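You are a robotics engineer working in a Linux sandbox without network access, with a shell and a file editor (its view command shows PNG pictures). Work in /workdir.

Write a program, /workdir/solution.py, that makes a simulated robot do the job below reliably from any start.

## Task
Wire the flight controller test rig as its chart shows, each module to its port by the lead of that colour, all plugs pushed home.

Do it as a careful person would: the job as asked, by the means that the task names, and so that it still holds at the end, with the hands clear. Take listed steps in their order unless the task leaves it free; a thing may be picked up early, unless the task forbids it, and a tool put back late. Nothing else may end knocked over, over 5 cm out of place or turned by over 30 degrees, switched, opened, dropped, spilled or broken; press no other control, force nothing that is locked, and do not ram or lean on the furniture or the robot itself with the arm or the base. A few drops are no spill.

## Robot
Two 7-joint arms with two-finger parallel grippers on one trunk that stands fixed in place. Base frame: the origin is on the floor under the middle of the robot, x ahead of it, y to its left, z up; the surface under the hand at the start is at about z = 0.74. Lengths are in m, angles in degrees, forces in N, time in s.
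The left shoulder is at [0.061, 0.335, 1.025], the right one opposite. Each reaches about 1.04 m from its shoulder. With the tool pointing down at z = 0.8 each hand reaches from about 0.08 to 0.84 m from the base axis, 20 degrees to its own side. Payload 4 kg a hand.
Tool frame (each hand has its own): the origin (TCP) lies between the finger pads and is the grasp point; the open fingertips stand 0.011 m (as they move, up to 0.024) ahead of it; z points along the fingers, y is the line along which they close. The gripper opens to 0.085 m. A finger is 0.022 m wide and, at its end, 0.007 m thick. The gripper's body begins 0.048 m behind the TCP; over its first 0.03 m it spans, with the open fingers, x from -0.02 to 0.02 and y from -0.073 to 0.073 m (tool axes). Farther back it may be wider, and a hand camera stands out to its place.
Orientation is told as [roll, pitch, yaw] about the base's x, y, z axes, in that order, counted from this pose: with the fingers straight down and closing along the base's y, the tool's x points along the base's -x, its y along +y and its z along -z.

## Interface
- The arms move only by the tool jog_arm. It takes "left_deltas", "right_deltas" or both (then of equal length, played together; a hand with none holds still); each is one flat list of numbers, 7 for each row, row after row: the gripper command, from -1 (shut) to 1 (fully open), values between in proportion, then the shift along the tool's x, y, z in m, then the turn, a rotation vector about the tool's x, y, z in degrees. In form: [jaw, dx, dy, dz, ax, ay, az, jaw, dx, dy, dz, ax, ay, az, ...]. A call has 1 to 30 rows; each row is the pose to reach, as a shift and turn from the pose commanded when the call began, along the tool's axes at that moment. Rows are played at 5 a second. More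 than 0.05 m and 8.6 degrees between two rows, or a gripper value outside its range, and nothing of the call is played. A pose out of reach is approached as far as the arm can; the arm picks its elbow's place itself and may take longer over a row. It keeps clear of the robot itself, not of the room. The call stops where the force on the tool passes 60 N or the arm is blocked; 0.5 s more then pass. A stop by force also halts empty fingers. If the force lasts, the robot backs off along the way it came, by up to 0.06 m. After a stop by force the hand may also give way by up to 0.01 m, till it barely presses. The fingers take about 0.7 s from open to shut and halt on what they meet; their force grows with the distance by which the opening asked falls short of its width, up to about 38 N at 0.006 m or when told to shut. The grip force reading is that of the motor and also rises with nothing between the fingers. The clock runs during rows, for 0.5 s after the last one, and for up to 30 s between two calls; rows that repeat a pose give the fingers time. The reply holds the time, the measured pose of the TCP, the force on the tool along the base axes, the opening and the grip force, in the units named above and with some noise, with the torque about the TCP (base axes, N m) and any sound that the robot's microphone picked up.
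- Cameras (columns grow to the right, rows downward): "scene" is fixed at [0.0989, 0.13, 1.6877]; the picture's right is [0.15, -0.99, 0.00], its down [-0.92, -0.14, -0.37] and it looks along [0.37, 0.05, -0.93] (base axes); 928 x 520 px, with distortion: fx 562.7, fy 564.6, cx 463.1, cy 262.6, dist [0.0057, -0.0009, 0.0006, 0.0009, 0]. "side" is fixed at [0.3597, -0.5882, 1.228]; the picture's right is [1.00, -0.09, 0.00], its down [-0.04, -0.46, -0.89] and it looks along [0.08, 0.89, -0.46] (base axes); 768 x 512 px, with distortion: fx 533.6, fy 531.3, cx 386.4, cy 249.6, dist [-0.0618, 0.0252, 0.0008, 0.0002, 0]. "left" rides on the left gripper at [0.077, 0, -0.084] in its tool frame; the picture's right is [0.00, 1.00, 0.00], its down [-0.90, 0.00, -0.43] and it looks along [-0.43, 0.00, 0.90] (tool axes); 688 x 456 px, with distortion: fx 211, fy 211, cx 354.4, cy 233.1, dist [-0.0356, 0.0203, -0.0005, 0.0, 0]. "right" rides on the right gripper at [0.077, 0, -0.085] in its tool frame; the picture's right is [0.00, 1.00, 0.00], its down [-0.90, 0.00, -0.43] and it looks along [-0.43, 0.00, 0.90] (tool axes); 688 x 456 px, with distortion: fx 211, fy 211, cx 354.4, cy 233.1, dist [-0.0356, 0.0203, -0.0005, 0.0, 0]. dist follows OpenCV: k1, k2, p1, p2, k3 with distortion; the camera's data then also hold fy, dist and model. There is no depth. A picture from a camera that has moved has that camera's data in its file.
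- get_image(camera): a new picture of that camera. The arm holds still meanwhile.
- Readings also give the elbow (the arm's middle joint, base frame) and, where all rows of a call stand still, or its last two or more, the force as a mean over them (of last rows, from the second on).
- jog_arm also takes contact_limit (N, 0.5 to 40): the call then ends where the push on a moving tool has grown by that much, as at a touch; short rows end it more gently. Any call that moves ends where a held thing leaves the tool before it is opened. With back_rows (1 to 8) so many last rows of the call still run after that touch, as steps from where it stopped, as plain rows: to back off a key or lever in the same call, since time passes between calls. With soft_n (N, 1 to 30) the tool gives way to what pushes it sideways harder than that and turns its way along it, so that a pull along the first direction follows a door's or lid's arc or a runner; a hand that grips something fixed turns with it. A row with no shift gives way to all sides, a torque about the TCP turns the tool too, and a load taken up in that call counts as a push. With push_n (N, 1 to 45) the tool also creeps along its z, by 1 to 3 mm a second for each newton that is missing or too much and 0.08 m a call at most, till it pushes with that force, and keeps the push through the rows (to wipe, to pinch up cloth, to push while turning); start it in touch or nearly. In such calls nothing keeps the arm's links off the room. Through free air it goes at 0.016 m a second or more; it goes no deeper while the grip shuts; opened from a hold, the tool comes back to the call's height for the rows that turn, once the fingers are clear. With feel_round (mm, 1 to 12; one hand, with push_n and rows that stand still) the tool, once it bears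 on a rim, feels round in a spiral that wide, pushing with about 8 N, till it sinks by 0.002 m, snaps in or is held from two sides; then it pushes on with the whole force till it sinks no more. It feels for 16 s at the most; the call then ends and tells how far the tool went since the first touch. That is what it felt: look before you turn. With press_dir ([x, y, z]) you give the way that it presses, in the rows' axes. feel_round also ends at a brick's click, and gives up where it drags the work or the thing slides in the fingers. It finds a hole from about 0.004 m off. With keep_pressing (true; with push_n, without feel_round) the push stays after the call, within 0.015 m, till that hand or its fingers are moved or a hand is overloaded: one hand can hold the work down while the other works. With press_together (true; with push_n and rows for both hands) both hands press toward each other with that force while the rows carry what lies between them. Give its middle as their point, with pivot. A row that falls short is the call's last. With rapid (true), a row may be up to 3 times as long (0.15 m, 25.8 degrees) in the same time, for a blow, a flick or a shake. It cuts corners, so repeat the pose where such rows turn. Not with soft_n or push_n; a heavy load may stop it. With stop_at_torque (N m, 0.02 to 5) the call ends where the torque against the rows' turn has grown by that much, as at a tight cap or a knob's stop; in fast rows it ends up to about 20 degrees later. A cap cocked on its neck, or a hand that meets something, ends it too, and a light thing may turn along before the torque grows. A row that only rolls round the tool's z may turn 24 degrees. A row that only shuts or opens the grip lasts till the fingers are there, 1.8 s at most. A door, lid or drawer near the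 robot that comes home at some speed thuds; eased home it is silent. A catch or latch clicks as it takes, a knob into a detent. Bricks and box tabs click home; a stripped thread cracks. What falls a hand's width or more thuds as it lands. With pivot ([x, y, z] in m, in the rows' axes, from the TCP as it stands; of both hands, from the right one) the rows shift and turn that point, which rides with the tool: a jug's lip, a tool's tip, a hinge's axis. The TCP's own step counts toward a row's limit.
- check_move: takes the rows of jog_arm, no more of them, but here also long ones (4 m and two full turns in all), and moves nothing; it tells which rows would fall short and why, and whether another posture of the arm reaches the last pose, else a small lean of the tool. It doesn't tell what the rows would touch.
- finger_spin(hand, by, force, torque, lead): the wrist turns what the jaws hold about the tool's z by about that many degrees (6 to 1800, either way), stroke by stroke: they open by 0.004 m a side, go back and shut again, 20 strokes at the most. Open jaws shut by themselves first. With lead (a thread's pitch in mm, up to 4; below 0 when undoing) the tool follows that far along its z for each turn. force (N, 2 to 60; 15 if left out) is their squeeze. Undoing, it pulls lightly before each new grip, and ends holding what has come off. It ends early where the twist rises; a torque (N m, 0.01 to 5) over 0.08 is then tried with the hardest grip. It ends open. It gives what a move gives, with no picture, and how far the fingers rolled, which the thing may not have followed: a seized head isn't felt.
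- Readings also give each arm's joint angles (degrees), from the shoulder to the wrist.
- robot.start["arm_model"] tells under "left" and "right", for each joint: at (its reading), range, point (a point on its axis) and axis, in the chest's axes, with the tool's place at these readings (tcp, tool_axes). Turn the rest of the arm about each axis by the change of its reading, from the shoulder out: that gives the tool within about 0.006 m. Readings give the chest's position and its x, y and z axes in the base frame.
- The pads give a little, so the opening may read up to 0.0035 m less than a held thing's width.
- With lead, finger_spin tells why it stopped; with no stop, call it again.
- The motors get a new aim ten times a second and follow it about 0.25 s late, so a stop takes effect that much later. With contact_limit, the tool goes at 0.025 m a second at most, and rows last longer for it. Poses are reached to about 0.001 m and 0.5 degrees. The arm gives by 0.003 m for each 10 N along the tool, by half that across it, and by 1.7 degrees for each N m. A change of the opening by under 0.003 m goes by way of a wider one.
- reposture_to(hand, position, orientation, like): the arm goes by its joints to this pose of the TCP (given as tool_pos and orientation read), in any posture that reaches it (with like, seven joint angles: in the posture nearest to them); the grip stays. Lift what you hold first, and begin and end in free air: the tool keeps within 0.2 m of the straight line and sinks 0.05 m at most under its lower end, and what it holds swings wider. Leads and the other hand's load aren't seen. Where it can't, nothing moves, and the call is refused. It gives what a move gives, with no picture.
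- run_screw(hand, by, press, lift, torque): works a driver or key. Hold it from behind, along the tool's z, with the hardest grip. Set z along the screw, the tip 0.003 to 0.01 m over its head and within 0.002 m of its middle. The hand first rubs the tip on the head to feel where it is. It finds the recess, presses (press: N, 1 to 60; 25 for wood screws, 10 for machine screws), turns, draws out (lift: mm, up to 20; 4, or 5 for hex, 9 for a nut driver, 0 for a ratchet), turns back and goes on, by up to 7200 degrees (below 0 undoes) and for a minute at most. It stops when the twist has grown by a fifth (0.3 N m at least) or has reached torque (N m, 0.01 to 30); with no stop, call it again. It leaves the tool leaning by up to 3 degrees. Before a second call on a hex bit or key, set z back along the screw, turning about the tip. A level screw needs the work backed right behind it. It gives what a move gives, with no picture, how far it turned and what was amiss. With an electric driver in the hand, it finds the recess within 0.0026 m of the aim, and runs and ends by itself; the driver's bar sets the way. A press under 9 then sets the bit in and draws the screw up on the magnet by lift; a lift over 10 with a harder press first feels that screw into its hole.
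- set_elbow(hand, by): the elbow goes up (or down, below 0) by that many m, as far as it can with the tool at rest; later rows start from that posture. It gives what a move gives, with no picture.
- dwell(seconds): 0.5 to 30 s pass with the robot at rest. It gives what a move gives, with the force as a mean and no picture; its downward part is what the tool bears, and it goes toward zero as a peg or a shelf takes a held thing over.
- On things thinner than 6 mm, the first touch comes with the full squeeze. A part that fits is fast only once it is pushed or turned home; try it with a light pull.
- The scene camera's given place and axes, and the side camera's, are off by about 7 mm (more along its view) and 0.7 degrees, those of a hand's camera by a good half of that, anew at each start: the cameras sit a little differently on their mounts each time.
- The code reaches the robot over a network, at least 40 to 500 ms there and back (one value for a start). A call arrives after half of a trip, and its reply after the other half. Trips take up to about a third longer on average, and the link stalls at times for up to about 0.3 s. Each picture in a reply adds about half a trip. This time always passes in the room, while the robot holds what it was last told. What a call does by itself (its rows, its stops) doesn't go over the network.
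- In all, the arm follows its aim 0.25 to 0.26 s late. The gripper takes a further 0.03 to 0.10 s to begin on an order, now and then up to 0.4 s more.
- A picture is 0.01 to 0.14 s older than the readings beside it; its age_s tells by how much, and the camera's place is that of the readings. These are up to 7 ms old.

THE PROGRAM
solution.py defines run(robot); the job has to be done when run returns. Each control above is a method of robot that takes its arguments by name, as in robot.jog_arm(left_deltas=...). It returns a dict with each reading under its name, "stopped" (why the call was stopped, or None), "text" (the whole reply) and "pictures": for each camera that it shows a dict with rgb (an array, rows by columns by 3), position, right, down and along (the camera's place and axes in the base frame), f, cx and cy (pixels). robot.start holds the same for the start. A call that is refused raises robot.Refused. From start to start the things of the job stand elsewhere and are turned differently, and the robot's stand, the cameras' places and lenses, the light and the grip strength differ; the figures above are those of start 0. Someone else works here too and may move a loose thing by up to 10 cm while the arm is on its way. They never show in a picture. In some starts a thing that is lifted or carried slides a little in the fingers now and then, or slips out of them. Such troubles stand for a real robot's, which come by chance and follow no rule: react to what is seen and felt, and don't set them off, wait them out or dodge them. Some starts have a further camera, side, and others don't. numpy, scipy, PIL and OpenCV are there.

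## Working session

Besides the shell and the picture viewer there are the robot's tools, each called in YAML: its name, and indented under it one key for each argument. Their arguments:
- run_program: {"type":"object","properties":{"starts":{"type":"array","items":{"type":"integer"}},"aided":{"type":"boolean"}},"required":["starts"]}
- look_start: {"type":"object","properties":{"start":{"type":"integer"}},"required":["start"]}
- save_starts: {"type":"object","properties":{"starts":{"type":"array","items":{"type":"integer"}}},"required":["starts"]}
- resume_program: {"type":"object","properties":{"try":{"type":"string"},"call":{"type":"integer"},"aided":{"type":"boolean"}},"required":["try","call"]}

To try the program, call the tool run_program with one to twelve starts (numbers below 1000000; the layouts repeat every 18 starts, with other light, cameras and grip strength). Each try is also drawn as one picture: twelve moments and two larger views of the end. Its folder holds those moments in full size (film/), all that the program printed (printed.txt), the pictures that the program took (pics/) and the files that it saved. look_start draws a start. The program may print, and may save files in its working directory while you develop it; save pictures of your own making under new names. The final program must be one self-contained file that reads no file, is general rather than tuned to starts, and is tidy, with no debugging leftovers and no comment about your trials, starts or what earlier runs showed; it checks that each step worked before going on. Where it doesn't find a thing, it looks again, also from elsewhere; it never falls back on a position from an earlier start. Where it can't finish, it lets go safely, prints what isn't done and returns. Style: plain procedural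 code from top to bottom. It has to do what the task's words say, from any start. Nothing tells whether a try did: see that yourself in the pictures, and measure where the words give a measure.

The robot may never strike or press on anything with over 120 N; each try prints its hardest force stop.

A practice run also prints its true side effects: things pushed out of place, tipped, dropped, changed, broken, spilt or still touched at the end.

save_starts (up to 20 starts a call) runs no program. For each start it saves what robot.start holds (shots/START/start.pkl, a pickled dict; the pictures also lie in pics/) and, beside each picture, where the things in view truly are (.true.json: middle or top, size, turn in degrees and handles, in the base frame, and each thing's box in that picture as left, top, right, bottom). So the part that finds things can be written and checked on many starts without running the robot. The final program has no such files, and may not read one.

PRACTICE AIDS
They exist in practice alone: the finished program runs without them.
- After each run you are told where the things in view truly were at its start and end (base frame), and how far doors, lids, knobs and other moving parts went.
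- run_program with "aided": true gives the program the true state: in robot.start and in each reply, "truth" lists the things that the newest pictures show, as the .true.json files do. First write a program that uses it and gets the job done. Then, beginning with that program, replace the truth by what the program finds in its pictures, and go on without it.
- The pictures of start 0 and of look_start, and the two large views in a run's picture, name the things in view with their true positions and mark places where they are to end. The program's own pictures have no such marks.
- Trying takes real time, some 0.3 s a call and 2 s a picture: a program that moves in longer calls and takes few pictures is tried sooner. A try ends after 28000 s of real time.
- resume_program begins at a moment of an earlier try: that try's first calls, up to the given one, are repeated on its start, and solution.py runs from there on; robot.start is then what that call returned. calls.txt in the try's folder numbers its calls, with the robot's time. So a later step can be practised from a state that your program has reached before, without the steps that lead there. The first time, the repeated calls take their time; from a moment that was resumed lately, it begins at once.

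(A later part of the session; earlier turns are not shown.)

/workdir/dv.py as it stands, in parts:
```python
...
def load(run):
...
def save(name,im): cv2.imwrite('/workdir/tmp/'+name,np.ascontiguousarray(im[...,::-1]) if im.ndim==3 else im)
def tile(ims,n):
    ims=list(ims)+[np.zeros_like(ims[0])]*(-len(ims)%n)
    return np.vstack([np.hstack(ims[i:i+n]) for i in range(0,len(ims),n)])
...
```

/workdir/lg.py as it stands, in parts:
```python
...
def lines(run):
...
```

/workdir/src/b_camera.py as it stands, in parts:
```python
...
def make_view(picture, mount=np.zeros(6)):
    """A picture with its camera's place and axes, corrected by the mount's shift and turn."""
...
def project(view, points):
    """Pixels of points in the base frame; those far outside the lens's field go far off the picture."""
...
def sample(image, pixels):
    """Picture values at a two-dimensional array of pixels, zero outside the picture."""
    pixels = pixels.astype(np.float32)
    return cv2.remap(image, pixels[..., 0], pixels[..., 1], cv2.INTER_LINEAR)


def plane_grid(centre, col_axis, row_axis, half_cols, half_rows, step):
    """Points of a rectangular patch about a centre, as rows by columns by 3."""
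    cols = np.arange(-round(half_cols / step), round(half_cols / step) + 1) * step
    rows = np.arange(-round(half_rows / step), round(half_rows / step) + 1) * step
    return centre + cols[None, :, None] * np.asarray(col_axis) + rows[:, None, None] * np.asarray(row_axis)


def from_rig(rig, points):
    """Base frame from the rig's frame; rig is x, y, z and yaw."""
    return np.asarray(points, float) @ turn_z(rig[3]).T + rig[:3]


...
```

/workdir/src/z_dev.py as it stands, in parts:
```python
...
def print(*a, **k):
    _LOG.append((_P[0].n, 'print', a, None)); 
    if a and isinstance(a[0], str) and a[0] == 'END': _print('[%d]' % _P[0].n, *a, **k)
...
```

```bash
cd /workdir && mkdir -p old/v017 && cp src/*.py old/v017/ && cat > t38.py <<'E'
from lg import *
import re
for r in sys.argv[1:]:
    out=[]
    for l in lines(r):
        l=re.sub(r' land[-+0-9,h]+| L-?\d+(/-?\d+)?| g\[0,-[47],7,0,[0-3]\.\d\]| m0\.(0\d|1[0-4])','',l)
        odd=re.search(r'!!|NOSNAP|blocked|wipe|gap| w\d|tip|MISS|none|reseat|home|short|carry|cable|socket|REFUSED| m0| g\[|nogrip',l)
        out.append(l if odd else re.sub(r'^(\d+) (.)\(.*?\)>(\([^)]*\)|\w+)(/)?.*',lambda m:m[2]+('' if m[3][0]!='(' else 's')+('f' if m[4] else ''),l))
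    print('##',r,' | '.join(out))
E
python3 t38.py $(ls runs | grep ^017)
```

```text
## 017_start37 Bs | 43 B(68,-189,-11)>(175,-260,47) g[0,-14,7,0,1.5] wipe2.8 | 63 Y(97,-109,-8)>(235,-20,69) g[0,-14,7,0,2.1] wipe2.1 | 80 Y(106,-153,11)>(235,-90,-9) wipe3.1 | 100 R(46,-23,5)>D/(115,-180) wipe3.0 | 124 R(135,-183,-89)>POWER w12.7 | 143 O(49,189,14)>MOTORS/(145,-30) wipe2.4 gap2.2 | O | G | 210 MISS w0 G(92,29,-61)>C | 229 MISS w0 W-cable(234,110,14)>(85,170,-50) c21 w2.8 | 246 W(56,130,-71)>CAMERA/(105,-20) c9 !!255:5 (left hand): the held thing left the tool; the comman w13.4 | 273 W(131,-7,-80)>E w12.7 gap4.1 NOSNAP | 297 Y(251,-18,8)>RECEIVER g[0,-7,0,0,1.9] | 313 Y(208,-27,-102)>A wipe2.2 | 333 B(175,-259,47)>B wipe2.5 | 352 B(144,-192,-76)>VIDEO wipe2.0 | 382  END 12 17
## 017_start38 23 Y(152,-161,-10)>(195,-280,-38) c10 wipe3.0 | 39 Y(145,-119,-4)>(235,-230,46) wipe2.8 REFUSED50 it found no way there; nothing moved REFUSED reposture_to it found no way there; nothing moved | 57 B(53,-189,-5)>(105,-330,-41) c12 wipe2.6 w13.6 | 76 B(50,-150,6)>(135,-280,37) wipe2.7 | 96 MISS b1 R(87,-74,12)>POWER | 116 MISS y1,b1 R(101,-44,61)>D | 137 MISS y1,b1 O(130,165,3)>F/(145,-230) | 168 MISS y1,b1 O(163,-218,-84)>MOTORS wipe2.7 | 188 MISS b1 W(53,267,9)>(235,140,-80) c13 wipe3.5 | 207 MISS b1 G(102,55,27)>COMPASS wipe2.5 gap2.5 | 225 MISS b1 G(78,33,-58)>C | 245 MISS y1,b1 W(231,136,-68)>E/(95,130) | 271 MISS b1 W(133,130,79)>CAMERA | 290 MISS b1 Y(245,-239,41)>RECEIVER/(95,10) c20 m0.19 g[0,-4,7,0,23.0] g[0,-4,7,0,12.0] | Y | 346 B(113,-332,-54)>B w13.0 tip 45 | B | 381 B(129,-184,-71)>VIDEO wipe2.5 | 409  END 12 18
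## 017_start39 23 Y(99,-155,22)>(195,-330,-51) c10 wipe3.5 | Ys | R | 81 R(41,-100,-6)>POWER wipe2.7 | 101 O(113,148,4)>F/(115,-240) wipe2.3 | 130 O(137,-237,-77)>MOTORS wipe2.7 | 151 G-cable(130,73,-45)>(155,0,-65) c22 w1.6 | 168 G(139,-40,-64)>C w12.7 | G | 206 G(62,71,70)>COMPASS wipe2.7 w14.7 gap4.2 NOSNAP | W | W | 270 Y(200,-340,28)>A/(145,230) wipe3.0 | 302 Y(185,182,118)>RECEIVER w12.8 | B | B | 371  END 12 16
## 017_start41 Ys | Ys | 57 MISS y1 R(102,-33,16)>D/(85,-230) | 83 MISS y1 Y(115,-188,-68)>(235,0,41) | 103 MISS y1 R(87,-142,-53)>POWER w12.8 | 124 MISS y1 Y(172,-147,8)>(235,0,33) c15 m0.33 g[0,13,7,0,11.3] | 130 Y(120,-81,78)>(85,-330,-1) c14 m0.60 g[0,13,7,0,3.0] | 138 MISS y1 O(133,49,-8)>MOTORS/(175,0) c32 | 165 O(196,-36,120)>F w12.7 | 185 MISS y1 W(75,264,24)>(235,-40,-67) | 204 MISS y1 G(52,60,-13)>COMPASS | 223 MISS y1 G(61,35,-52)>C | 242 MISS y1 W(138,243,42)>CAMERA | 262 MISS y1 W(227,-36,-100)>E | 283 Y(170,-145,9)>RECEIVER c17 m0.24 w13.3 | 301 Y(71,-69,-83)>A m0.22 g[0,-4,7,8,11.4] w14.9 !!312:pop home:D=0.0306 home:POWER=-1 reseat D !!332:pop reseat POWER w0.1 | R | Bs | B | B | 440  END 12 20
## 017_start44 Bs | 38 B(60,-219,-21)>(155,-280,38) wipe2.2 | Ys | 73 Y(107,-135,-4)>(195,-250,-32) g[0,-14,7,0,1.5] | Rf | R | Of | O | 184 G(55,20,40)>C wipe2.0 | G | Wf | 247 W(150,100,67)>CAMERA wipe4.6 !!258:thud !!258:11 (left hand): the held thing left the tool; the comma carry stopped in row 11 (left hand): the held thing left the tool; the commanded pose is now the measured one [41.0, 40.3, 50.9, 1 | W | Yf | Y | Bs | 353 B(132,-271,-69)>VIDEO wipe2.3 | B | 401  END 12 18
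## 017_start46 Bs | Bs | Ys | Ys | R | R | 142 O(127,168,-1)>F/(135,-240) g[0,-7,0,0,1.6] | O | Ws | 212 G(74,27,-20)>C w12.8 tip 45 !!225:REACH[102.2, 112.1, 118.1, 129.3, 98.0, -90.1, 67.5] | 231 G(81,69,-4)>COMPASS c10 w13.1 tip 45 | 250 G(94,208,42)>COMPASS c11 wipe-2.9 w12.9 tip 45 | 271 G(119,19,-47)>C c12 w12.7 tip 45 | 292 G(150,-6,-64)>C c14 w12.8 tip 45 !!306:REACH[101.9, 113.2, 119.1, 130.7, 100.5, -91.6, 65.5] | 312 G(97,68,-14)>COMPASS c24 w12.8 tip 45 | 333 G(128,25,-48)>C c18 w12.7 tip 45 | 354 G-cable(130,97,5)>(75,110,-16) c27 w2.4 | 369 G(77,59,-33)>C w12.8 tip 45 !!383:REACH[102.7, 71.0, 74.2, 129.2, 116.1, -28.7, 51.7] !!385:REACH[102.8, 70.9, 74.2, 129.3, 116.1, -28.7, 51.7] | 389 G(47,97,-4)>COMPASS w13.0 tip 45 | Gf | G | W | W | Yf | 529 Y(156,-21,-75)>A gap13.2 NOSNAP | Bs | B | 592 B(92,11,46)>B wipe-3.0 | 622  END 12 28
## 017_start48 22 MISS y0 B(48,-231,5)>(115,-350,-42) | 38 MISS y0 B(57,-191,6)>(135,-300,30) wipe2.0 | 57 MISS y0 Y-cable(200,-158,21)>(235,20,53) c24 w2.2 | 71 Y(153,-94,-11)>(235,-30,-33) g[0,13,7,0,1.7] | Rf | R | Of | 161 O(204,-235,-118)>MOTORS w12.9 | Gf | G | Wf | W | Y | Y | Bs | 324 B(123,-290,-69)>VIDEO gap2.4 | B | 369  END 12 17
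## 017_start49 23 B(55,-295,-9)>(85,-350,-34) g[0,-14,7,0,1.5] wipe3.3 | 41 B(56,-256,-9)>(105,-300,29) g[0,-14,7,0,1.5] wipe3.4 | Ys | 80 Y(110,-130,4)>(175,-260,-41) g[0,-14,7,0,1.6] | 99 R(85,-66,5)>POWER gap2.3 | R | Of | O | Ws | Ws | G | G | W | W | Yf | Y | 357 B(108,-298,29)>(85,10,43) c10 wipe2.3 | 377 B(101,-293,-64)>VIDEO wipe2.9 | B | 428  END 12 19
## 017_start50 23 Y(61,-159,-6)>(235,-240,-84) c11 g[0,-14,7,0,1.5] wipe2.2 | 42 Y(63,-116,-16)>(235,-190,6) wipe2.6 | R | R | 100 O(102,109,32)>MOTORS/(145,0) wipe2.5 | O | Ws | Gf | Ws | G | W | 243 W(116,-106,-71)>E gap4.0 NOSNAP gap4.9 NOSNAP | W | Y | Y | B | B | 390  END 12 17
## 017_start51 22 B(44,-285,-4)>(145,-350,-63) g[0,-14,7,0,1.5] wipe3.9 | 40 B(48,-241,-22)>(135,-300,-6) wipe3.3 | 58 Y(88,-157,-7)>(185,-260,-54) g[0,-14,7,0,1.5] wipe2.9 | 74 Y(91,-116,-5)>(235,-50,42) wipe2.2 | Rf | 119 R(121,-55,61)>D wipe2.0 | 137 O(78,158,-1)>F/(125,-240) wipe2.1 | 165 O(133,-262,-74)>MOTORS wipe2.1 | 185 G(57,54,12)>COMPASS c10 wipe2.1 | 203 G(45,35,-50)>C wipe2.5 | W | W | 252 Y(190,-257,-27)>A/(145,230) wipe2.0 | Y | 296 B(135,-298,-5)>B c10 wipe2.6 | 316 B(165,-172,-71)>VIDEO wipe2.3 | 346  END 12 16
## 017_start52 23 Y(127,-121,1)>(235,-20,59) wipe2.8 | 42 Y(127,-163,6)>(235,-70,-7) g[0,-14,7,0,1.5] | R | R | Of | O | 142 W(44,256,-11)>(235,150,-88) c16 wipe3.2 | G | G | Wf | W | Y | Y | B | B | 328  END 12 15
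## 017_start53 Bs | 42 B(72,-255,-20)>(135,-300,29) wipe2.5 | Ys | 79 Y(135,-126,0)>(235,-230,46) wipe2.0 !!89:REACH[98.7, 40.4, 42.0, 95.3, 157.6, -57.4, -94.5] fell short None [98.7, 40.4, 42.0, 95.3, 157.6, -57.4, -94.5] | R | R | Of | 167 O-socket(14,-95,0)>F/(75,-300) !!174:pop | O | Ws | Ws | 249 G(114,25,-98)>C/(95,220) c24 g[0,-4,7,0,12.0] blocked [ 0.0002 -0.0005  0.0088] | 259 G-cable(115,93,-65)>(75,-150,-17) c28 w1.9 | Gf | G | W | W | Yf | Y | Bs | 434 B(127,-290,-70)>VIDEO wipe2.7 | B | 484  END 12 22
```

```bash
cd /workdir && cat > t39.py <<'E'
from dv import *
ims=[]
for run in sys.argv[1:]:
    L,pics,rig,mount=load(run); p=pics[-1]; step=0.0013
    g=plane_grid(from_rig(rig,[-0.10,0,0.03]),[0,-1,0],[-1,0,0],0.30,0.13,step); v=make_view(p,mount)
    im=np.ascontiguousarray(sample(v['rgb'],project(v,g))); cv2.putText(im,run[9:],(5,im.shape[0]-8),0,0.55,(255,255,0),2); ims.append(im)
save('m.png',tile(ims,3))
E
python3 t39.py $(ls runs | grep ^017)
```

```text
(no output)
```

View /workdir/tmp/m.png

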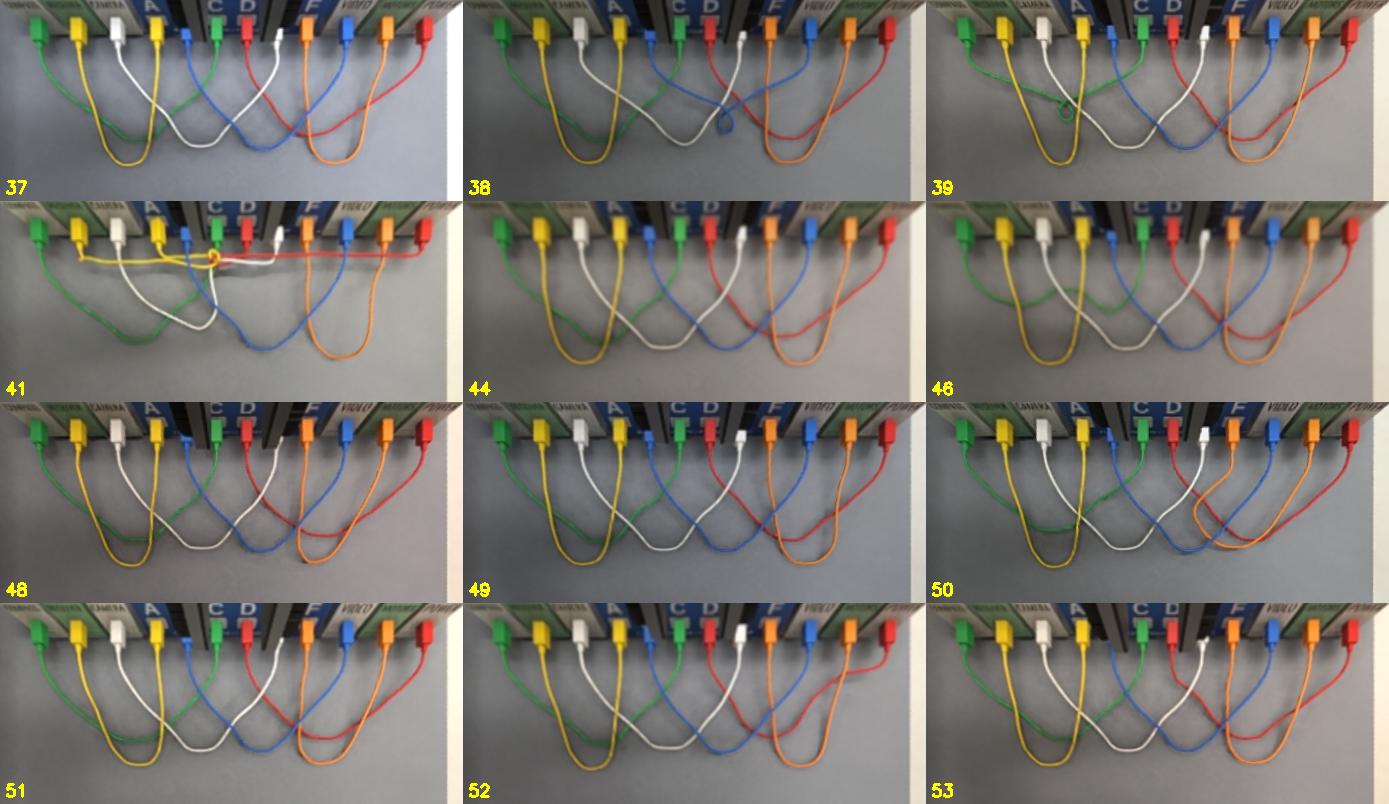

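```bash
cd /workdir && ls && wc -l src/*.py && cat build.sh && ls runs* 2>/dev/null | tail -20
```

```text
build.sh
dev_base.py
dv.py
fake.py
firsts.py
geo.py
kin.py
lg.py
lg.sh
old
pics
runs
shots
show.py
sim.py
solution.py
src
start0
t1.py
t10.py
t11.py
t12.py
t13.py
t14.py
t15.py
t16.py
t17.py
t18.py
t19.py
t2.py
t20.py
t21.py
t22.py
t23.py
t24.py
t25.py
t26.py
t27.py
t28.py
t29.py
t3.py
t30.py
t31.py
t32.py
t33.py
t34.py
t35.py
t36.py
t37.py
t38.py
t39.py
t4.py
t5.py
t6.py
t7.py
t8.py
t9.py
tmp
   54 src/a_head.py
   64 src/b_camera.py
  100 src/c_rig.py
   97 src/d_motion.py
   85 src/e_survey.py
  180 src/f_plugs.py
   94 src/g_grip.py
  201 src/h_plan.py
  244 src/i_handle.py
   20 src/x_collect.py
   58 src/x_run.py
   64 src/x_test.py
   39 src/z_dev.py
 1300 total
#!/bin/bash
cd /workdir
if [ "$1" = final ]; then cat src/[a-w]_*.py src/x_run.py | grep -v '# dev$' > solution.py; else cat src/[a-w]_*.py src/${1:-x_run}.py src/z_dev.py > solution.py; fi
python3 -c "import ast;ast.parse(open('solution.py').read())" && wc -l solution.py
014_start30
014_start32
014_start35
015_start0
015_start6
016_start0
016_start6
016_start7
017_start37
017_start38
017_start39
017_start41
017_start44
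017_start46
017_start48
017_start49
017_start50
017_start51
017_start52
017_start53
```

```bash
cd /workdir && cat src/a_head.py src/b_camera.py src/c_rig.py src/d_motion.py
```

```text
"""Wires the flight controller test rig: each module to its port by the lead that the chart names."""
import cv2
import numpy as np
from scipy.optimize import least_squares
from scipy.spatial.transform import Rotation

# The chart: lead colour -> (module, port).
CHART = {"green": ("COMPASS", "C"), "yellow": ("RECEIVER", "A"), "white": ("CAMERA", "E"),
         "blue": ("VIDEO", "B"), "orange": ("MOTORS", "F"), "red": ("POWER", "D")}
ORDER = ("red", "orange", "green", "white", "yellow", "blue")

# The rig's frame: origin on the table under the middle of its face, x into it, y to the left, z up.
SOCKETS = {"COMPASS": (0.245, "usb"), "RECEIVER": (0.195, "jack"), "CAMERA": (0.145, "jack"),
           "A": (0.095, "jack"), "B": (0.057, "usb"), "C": (0.019, "usb"),
           "D": (-0.019, "barrel"), "E": (-0.057, "jack"), "F": (-0.095, "barrel"),
           "VIDEO": (-0.145, "usb"), "MOTORS": (-0.195, "barrel"), "POWER": (-0.245, "barrel")}
SOCKET_HEIGHT = 0.036
SOCKET_MOUTH = {"usb": (0.0102, 0.0043), "jack": (0.0051, 0.0051), "barrel": (0.0071, 0.0071)}
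RIG_HEIGHT, RIG_DEPTH, RIG_HALF = 0.074, 0.05, 0.266
TABLE_Z = 0.74

MAT = (-0.292, -0.309, 0.335)  # its front, right and left edges
TABLE = (-0.298, -0.395)  # the front edge, and where the next workplace begins on the right
WALL = 0.34

# A plug's body: half its length, width and height. Hues are taken against the grey of the mat.
BODY = np.array([0.014, 0.007, 0.0065])
TIP = {"usb": 0.007, "barrel": 0.009, "jack": 0.014}
HUES = {"red": (-25, 13), "orange": (13, 37), "yellow": (37, 80), "green": (100, 165), "blue": (195, 250)}

WORST_MISFIT = 0.3
# A lead lies in a V with legs this long, and drags one plug along once the other is this far from it.
LEG, TAUT = 0.178, 0.29
# The held plug's way from a freely hanging lead to a lying one: its distance from the other plug's place, and its height.
LAYING_PATH = ((0.04, 0.42), (0.04, 0.375), (0.11, 0.32), (0.17, 0.24), (0.22, 0.15))
CARRY_HEIGHT = 0.125

FULL_OPENING, GRIP_OPENING, LIGHT_GRIP = 0.085, 0.024, 0.0123
FINGER_LENGTH, FINGER_HALF = 0.0242, 0.011
# The hand's outline by distance behind the fingertips: how far it stands out ahead, to the camera's side and sideways.
OUTLINE = np.array([[0.0, 0.011, 0.011, 0.020], [0.03, 0.011, 0.011, 0.022], [0.045, 0.018, 0.018, 0.042],
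                    [0.08, 0.02, 0.02, 0.062], [0.085, 0.02, 0.11, 0.067], [0.11, 0.04, 0.11, 0.067],
                    [0.13, 0.045, 0.11, 0.05], [0.35, 0.06, 0.11, 0.06]])
SHOULDER, WRIST_LENGTH = np.array([0.061, 0.335]), 0.31
# Joint angles that turn the left wrist over, high above the table and with the elbow away from the wall.
POSTURES = [[50, 0, 15, 85, 0, 90], [75, 12, 55, 84, 45, 30], [82, 20, 80, 85, 115, -45], [82, 28, 90, 103, 151, -79]]
WORKING_ROLL = 14.0
VIEWPOINTS = ((-0.135, 0.0, 0.245), (-0.10, -0.18, 0.22), (-0.08, 0.16, 0.22))

DOWN = np.diag([-1.0, 1.0, -1.0])
UP = np.array([0.0, 0.0, 1.0])
CORNERS = np.array([[x, y, z] for x in (-1, 1) for y in (-1, 1) for z in (-1, 1)], float)


# ---------------------------------------------------------------- geometry and cameras

def attitude(roll, pitch, yaw):
    """The tool's axes (columns) for an orientation as the robot tells it."""
    return Rotation.from_euler("xyz", [roll, pitch, yaw], degrees=True).as_matrix() @ DOWN


def orientation_of(axes):
    return Rotation.from_matrix(axes @ DOWN).as_euler("xyz", degrees=True)


def turn_z(angle):
    return Rotation.from_euler("z", angle, degrees=True).as_matrix()


def wrap(angle):
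    return (np.asarray(angle) + 180.0) % 360.0 - 180.0


def make_view(picture, mount=np.zeros(6)):
    """A picture with its camera's place and axes, corrected by the mount's shift and turn."""
    axes = np.array([picture["right"], picture["down"], picture["along"]], float).T
    return {"rgb": picture["rgb"], "origin": np.array(picture["position"], float) + axes @ mount[:3],
            "axes": axes @ Rotation.from_rotvec(mount[3:]).as_matrix(),
            "f": np.array([picture["f"], picture.get("fy", picture["f"])], float),
            "c": np.array([picture["cx"], picture["cy"]], float),
            "dist": np.array(picture.get("dist", np.zeros(5)), float)}


def project(view, points):
    """Pixels of points in the base frame; those far outside the lens's field go far off the picture."""
    cam = (np.asarray(points, float) - view["origin"]) @ view["axes"]
    depth = np.maximum(cam[..., 2], 1e-6)
    x, y = cam[..., 0] / depth, cam[..., 1] / depth
    k1, k2, p1, p2, k3 = view["dist"]
    r2 = x * x + y * y
    gain = 1 + r2 * (k1 + r2 * (k2 + r2 * k3))
    flat = np.stack([x * gain + 2 * p1 * x * y + p2 * (r2 + 2 * x * x),
                     y * gain + p1 * (r2 + 2 * y * y) + 2 * p2 * x * y], -1)
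    return np.where((r2 < 4.5)[..., None], flat * view["f"] + view["c"], -1000.0)


def sample(image, pixels):
    """Picture values at a two-dimensional array of pixels, zero outside the picture."""
    pixels = pixels.astype(np.float32)
    return cv2.remap(image, pixels[..., 0], pixels[..., 1], cv2.INTER_LINEAR)


def plane_grid(centre, col_axis, row_axis, half_cols, half_rows, step):
    """Points of a rectangular patch about a centre, as rows by columns by 3."""
    cols = np.arange(-round(half_cols / step), round(half_cols / step) + 1) * step
    rows = np.arange(-round(half_rows / step), round(half_rows / step) + 1) * step
    return centre + cols[None, :, None] * np.asarray(col_axis) + rows[:, None, None] * np.asarray(row_axis)


def from_rig(rig, points):
    """Base frame from the rig's frame; rig is x, y, z and yaw."""
    return np.asarray(points, float) @ turn_z(rig[3]).T + rig[:3]


def to_rig(rig, points):
    return (np.asarray(points, float) - rig[:3]) @ turn_z(rig[3])


# ---------------------------------------------------------------- finding the rig

def rig_features(rgb):
    """Blueness, greenness and brightness, which tell the rig's parts from the mat."""
    r, g, b = np.moveaxis(rgb.astype(np.float32), -1, 0)
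    total = r + g + b + 30
    return np.dstack([2 * (b - r) / total, 3 * (g - (r + b) / 2) / total, total / 700])


def rig_template(step):
    """The rig's top with a margin of mat, rows along the rig's x and columns along its y."""
    grid = plane_grid(np.zeros(3), [0, 1, 0], [1, 0, 0], RIG_HALF + 0.01, RIG_DEPTH / 2, step)
    x, y = np.abs(grid[..., 0]), np.abs(grid[..., 1])
    picture = np.full(grid.shape, (95, 100, 108), np.uint8)
    picture[y < 0.114] = (50, 80, 150)
    picture[(y < 0.062) & (x < 0.016)] = (40, 115, 70)
    for middle, colour in ((0.145, (175, 175, 172)), (0.195, (120, 165, 125)), (0.245, (175, 175, 172))):
        picture[np.abs(y - middle) < 0.021] = colour
    return rig_features(picture)


def find_rig(view):
    """The rig's rough place from its top in one picture, and how well that matched."""
    step, best = 0.003, (-1.0, None)
    template = rig_template(step)
    for yaw in np.arange(-21.0, 21.1, 1.5):
        axes = turn_z(yaw)
        grid = plane_grid(np.array([0.6, 0.15, TABLE_Z + RIG_HEIGHT]), axes[:, 1], axes[:, 0], 0.7, 0.33, step)
        flat = rig_features(sample(view["rgb"], project(view, grid)))
        _, score, _, (col, row) = cv2.minMaxLoc(cv2.matchTemplate(flat, template, cv2.TM_CCOEFF_NORMED))
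        if score > best[0]:
            middle = grid[row + template.shape[0] // 2, col + template.shape[1] // 2] - axes[:, 0] * RIG_DEPTH / 2
            best = (score, np.array([middle[0], middle[1], TABLE_Z, yaw]))
    return best


def socket_point(rig, name):
    return from_rig(rig, [0.0, SOCKETS[name][0], SOCKET_HEIGHT])


def find_socket(view, rig, name, reach):
    """The pixel of a socket's dark mouth within reach of where it is expected, or None."""
    step, axes, kind = 0.00025, turn_z(rig[3]), SOCKETS[name][1]
    width, height = SOCKET_MOUTH[kind]
    centre = socket_point(rig, name)
    corners = project(view, centre + np.array([np.zeros(3), axes[:, 1] * 0.001, UP * 0.001]))
    per_mm = np.linalg.svd(corners[1:] - corners[0], compute_uv=False)[1]
    if per_mm < 0.45:
        return None
    local = plane_grid(np.zeros(3), [0, 1, 0], [0, 0, 1], width / 2 + 0.0035, height / 2 + 0.0035, step)
    across, upward = np.abs(local[..., 1]) / (width / 2), np.abs(local[..., 2]) / (height / 2)
    mouth = np.maximum(across, upward) < 1 if kind == "usb" else np.hypot(across, upward) < 1
    template = cv2.GaussianBlur(1 - mouth.astype(np.float32), (0, 0), 0.0005 / per_mm / step)
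    grid = plane_grid(centre, axes[:, 1], UP, width / 2 + 0.0035 + reach, height / 2 + 0.0035 + reach, step)
    patch = sample(view["rgb"][..., 1].astype(np.float32), project(view, grid))
    match = cv2.matchTemplate(patch, template, cv2.TM_CCOEFF_NORMED)
    _, score, _, (col, row) = cv2.minMaxLoc(match)
    if score < 0.85 or not (0 < row < match.shape[0] - 1 and 0 < col < match.shape[1] - 1):
        return None
    window = np.s_[row:row + template.shape[0], col:col + template.shape[1]]
    rim = np.median(patch[window][template > 0.95])
    if rim < 25:
        return None
    near = cv2.dilate(mouth.astype(np.uint8), np.ones((13, 13), np.uint8))
    dark = np.clip((0.85 - patch[window] / rim) / 0.3, 0, 1) * near
    if dark.sum() < 0.4 * mouth.sum():
        return None
    return project(view, np.tensordot(dark, grid[window], 2) / dark.sum())


def fit_rig(pictures, rig, mount):
    """Fits the rig's place and the camera's mount to the sockets seen in pictures from several sides.

    Returns both, the number of sockets that agree, and their mean miss in pixels."""
    state, miss = np.r_[rig, mount], np.array([9.0])
    for reach, scale in ((0.012, 2.0), (0.006, 0.5), (0.003, 0.2)):
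        seen = []
        for picture in pictures:
            view = make_view(picture, state[4:])
            found = {name: find_socket(view, state[:4], name, reach) for name in SOCKETS}
            found = {name: pixel for name, pixel in found.items() if pixel is not None}
            if found:
                points = [[0.0, SOCKETS[name][0], SOCKET_HEIGHT] for name in found]
                seen.append((picture, np.array(points), np.array(list(found.values()))))
        if not seen:
            return rig, mount, 0, 9.0

        def misfit(s):
            parts = [project(make_view(picture, s[4:]), from_rig(s[:4], points)) - pixels
                     for picture, points, pixels in seen]
            return np.r_[np.vstack(parts).ravel(), s[4:7] * 30, s[7:] * 15, (s[2] - TABLE_Z) * 30]

        units = np.r_[[0.001] * 3, 0.2, [0.001] * 3, [0.005] * 3]
        state = least_squares(misfit, state, x_scale=units, loss="soft_l1", f_scale=scale).x
        fit = least_squares(misfit, state, x_scale=units, loss="cauchy", f_scale=scale)
        state, miss = fit.x, np.linalg.norm(fit.fun[:-7].reshape(-1, 2), axis=1)
    good = miss < 0.7
    return state[:4], state[4:], int(good.sum()), float(miss[good].mean()) if good.any() else 9.0




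# ---------------------------------------------------------------- moving the hands

def hand_axes(yaw, tilt=0.0, lean=0.0):
    """The tool's axes with the fingers pointing ahead by tilt and to the left by lean, turned about the vertical by yaw."""
    return attitude(lean, -tilt, yaw)


def pose(job, hand="left"):
    reading = job["reading"]
    return np.array(reading[hand + "_tool_pos"], float), attitude(*reading[hand + "_orientation"])


def note(job, reading):
    job["reading"] = reading
    job["heard"] += [line for line in reading["text"].splitlines() if line.startswith("heard")]


def jog(job, rows, hand="left", **options):
    """Plays rows of shift and turn with the hand's present opening. Returns why it stopped, or None."""
    jaw = float(np.clip(2 * job["opening"][hand] / FULL_OPENING - 1, -1, 1))
    flat = [float(value) for row in rows for value in (jaw, *row)]
    note(job, job["robot"].jog_arm(**{hand + "_deltas": flat}, **options))
    return job["reading"]["stopped"]


def travel(job, goals, step=0.035, rest=1, hand="left", **options):
    """Takes the hand through goals, each a place and axes, in straight lines. Returns whether it got there.

    It always turns by way of the forward heading, so that the wrist is not wound up."""
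    origin, frame = place, axes = pose(job, hand)
    path = []
    for goal, goal_axes in goals:
        angles = orientation_of(axes)
        turn = orientation_of(goal_axes) - angles
        count = int(np.ceil(max(1, np.linalg.norm(goal - place) / step, np.abs(turn).sum() / 8)))
        path += [(place + (goal - place) * part, attitude(*(angles + turn * part))) for part in np.arange(1, count + 1) / count]
        place, axes = goal, goal_axes
    path += path[-1:] * rest
    for first in range(0, len(path), 22):
        piece = path[first:first + 22]
        rows = [[*(frame.T @ (place - origin)), *Rotation.from_matrix(frame.T @ axes).as_rotvec(degrees=True)]
                for place, axes in piece]
        stopped = jog(job, rows, hand, **options)
        origin, frame = piece[-1]
        place, axes = pose(job, hand)
        if stopped or np.linalg.norm(place - origin) > 0.008 or Rotation.from_matrix(axes.T @ frame).magnitude() > 0.06:
            return False
    return True


def settle(job, place, axes, within=0.0005, tries=3):
    """Corrects what the left hand is still off from a pose. Returns the distance that is left."""
    for _ in range(tries):
        now, now_axes = pose(job)
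        if np.linalg.norm(now - place) < within and Rotation.from_matrix(now_axes.T @ axes).magnitude() < 0.008:
            break
        travel(job, [(place, axes)])
    return float(np.linalg.norm(pose(job)[0] - place))


def set_opening(job, opening):
    """Opens or shuts the left hand where it stands and returns the width reached."""
    job["opening"]["left"] = opening
    jog(job, [np.zeros(6)])
    return job["reading"]["left_grip_width"]


def take_picture(job):
    return job["robot"].get_image(camera="left")["pictures"]["left"]


def take_view(job):
    return make_view(take_picture(job), job["mount"])


def raised(goal, by):
    return goal[0] + by * UP, goal[1]


def within_reach(goal):
    """A pose tipped from or towards the shoulder so that the wrist stays where the arm reaches well at that height."""
    place, axes = goal
    outward = np.r_[place[:2] - SHOULDER, 0.0]
    span = np.linalg.norm(outward)
    shortest, longest = (np.interp(place[2] - TABLE_Z, [0.05, 0.13, 0.25, 0.42], limits)
                         for limits in ([0.245, 0.28, 0.32, 0.40], [0.72, 0.70, 0.60, 0.47]))
    slant = axes[:, 2] @ outward / span
    wanted = np.clip(slant, min((span - longest) / WRIST_LENGTH, 0.8), max((span - shortest) / WRIST_LENGTH, 0.0))
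    turn = np.cross(outward / span, UP) * (np.arcsin(wanted) - np.arcsin(slant))
    return place, Rotation.from_rotvec(turn).as_matrix() @ axes


def above(goal, height=CARRY_HEIGHT):
    """A pose, raised if need be to this height of the tool over the table."""
    return within_reach(raised(goal, max(0.0, TABLE_Z + height - goal[0][2])))
```

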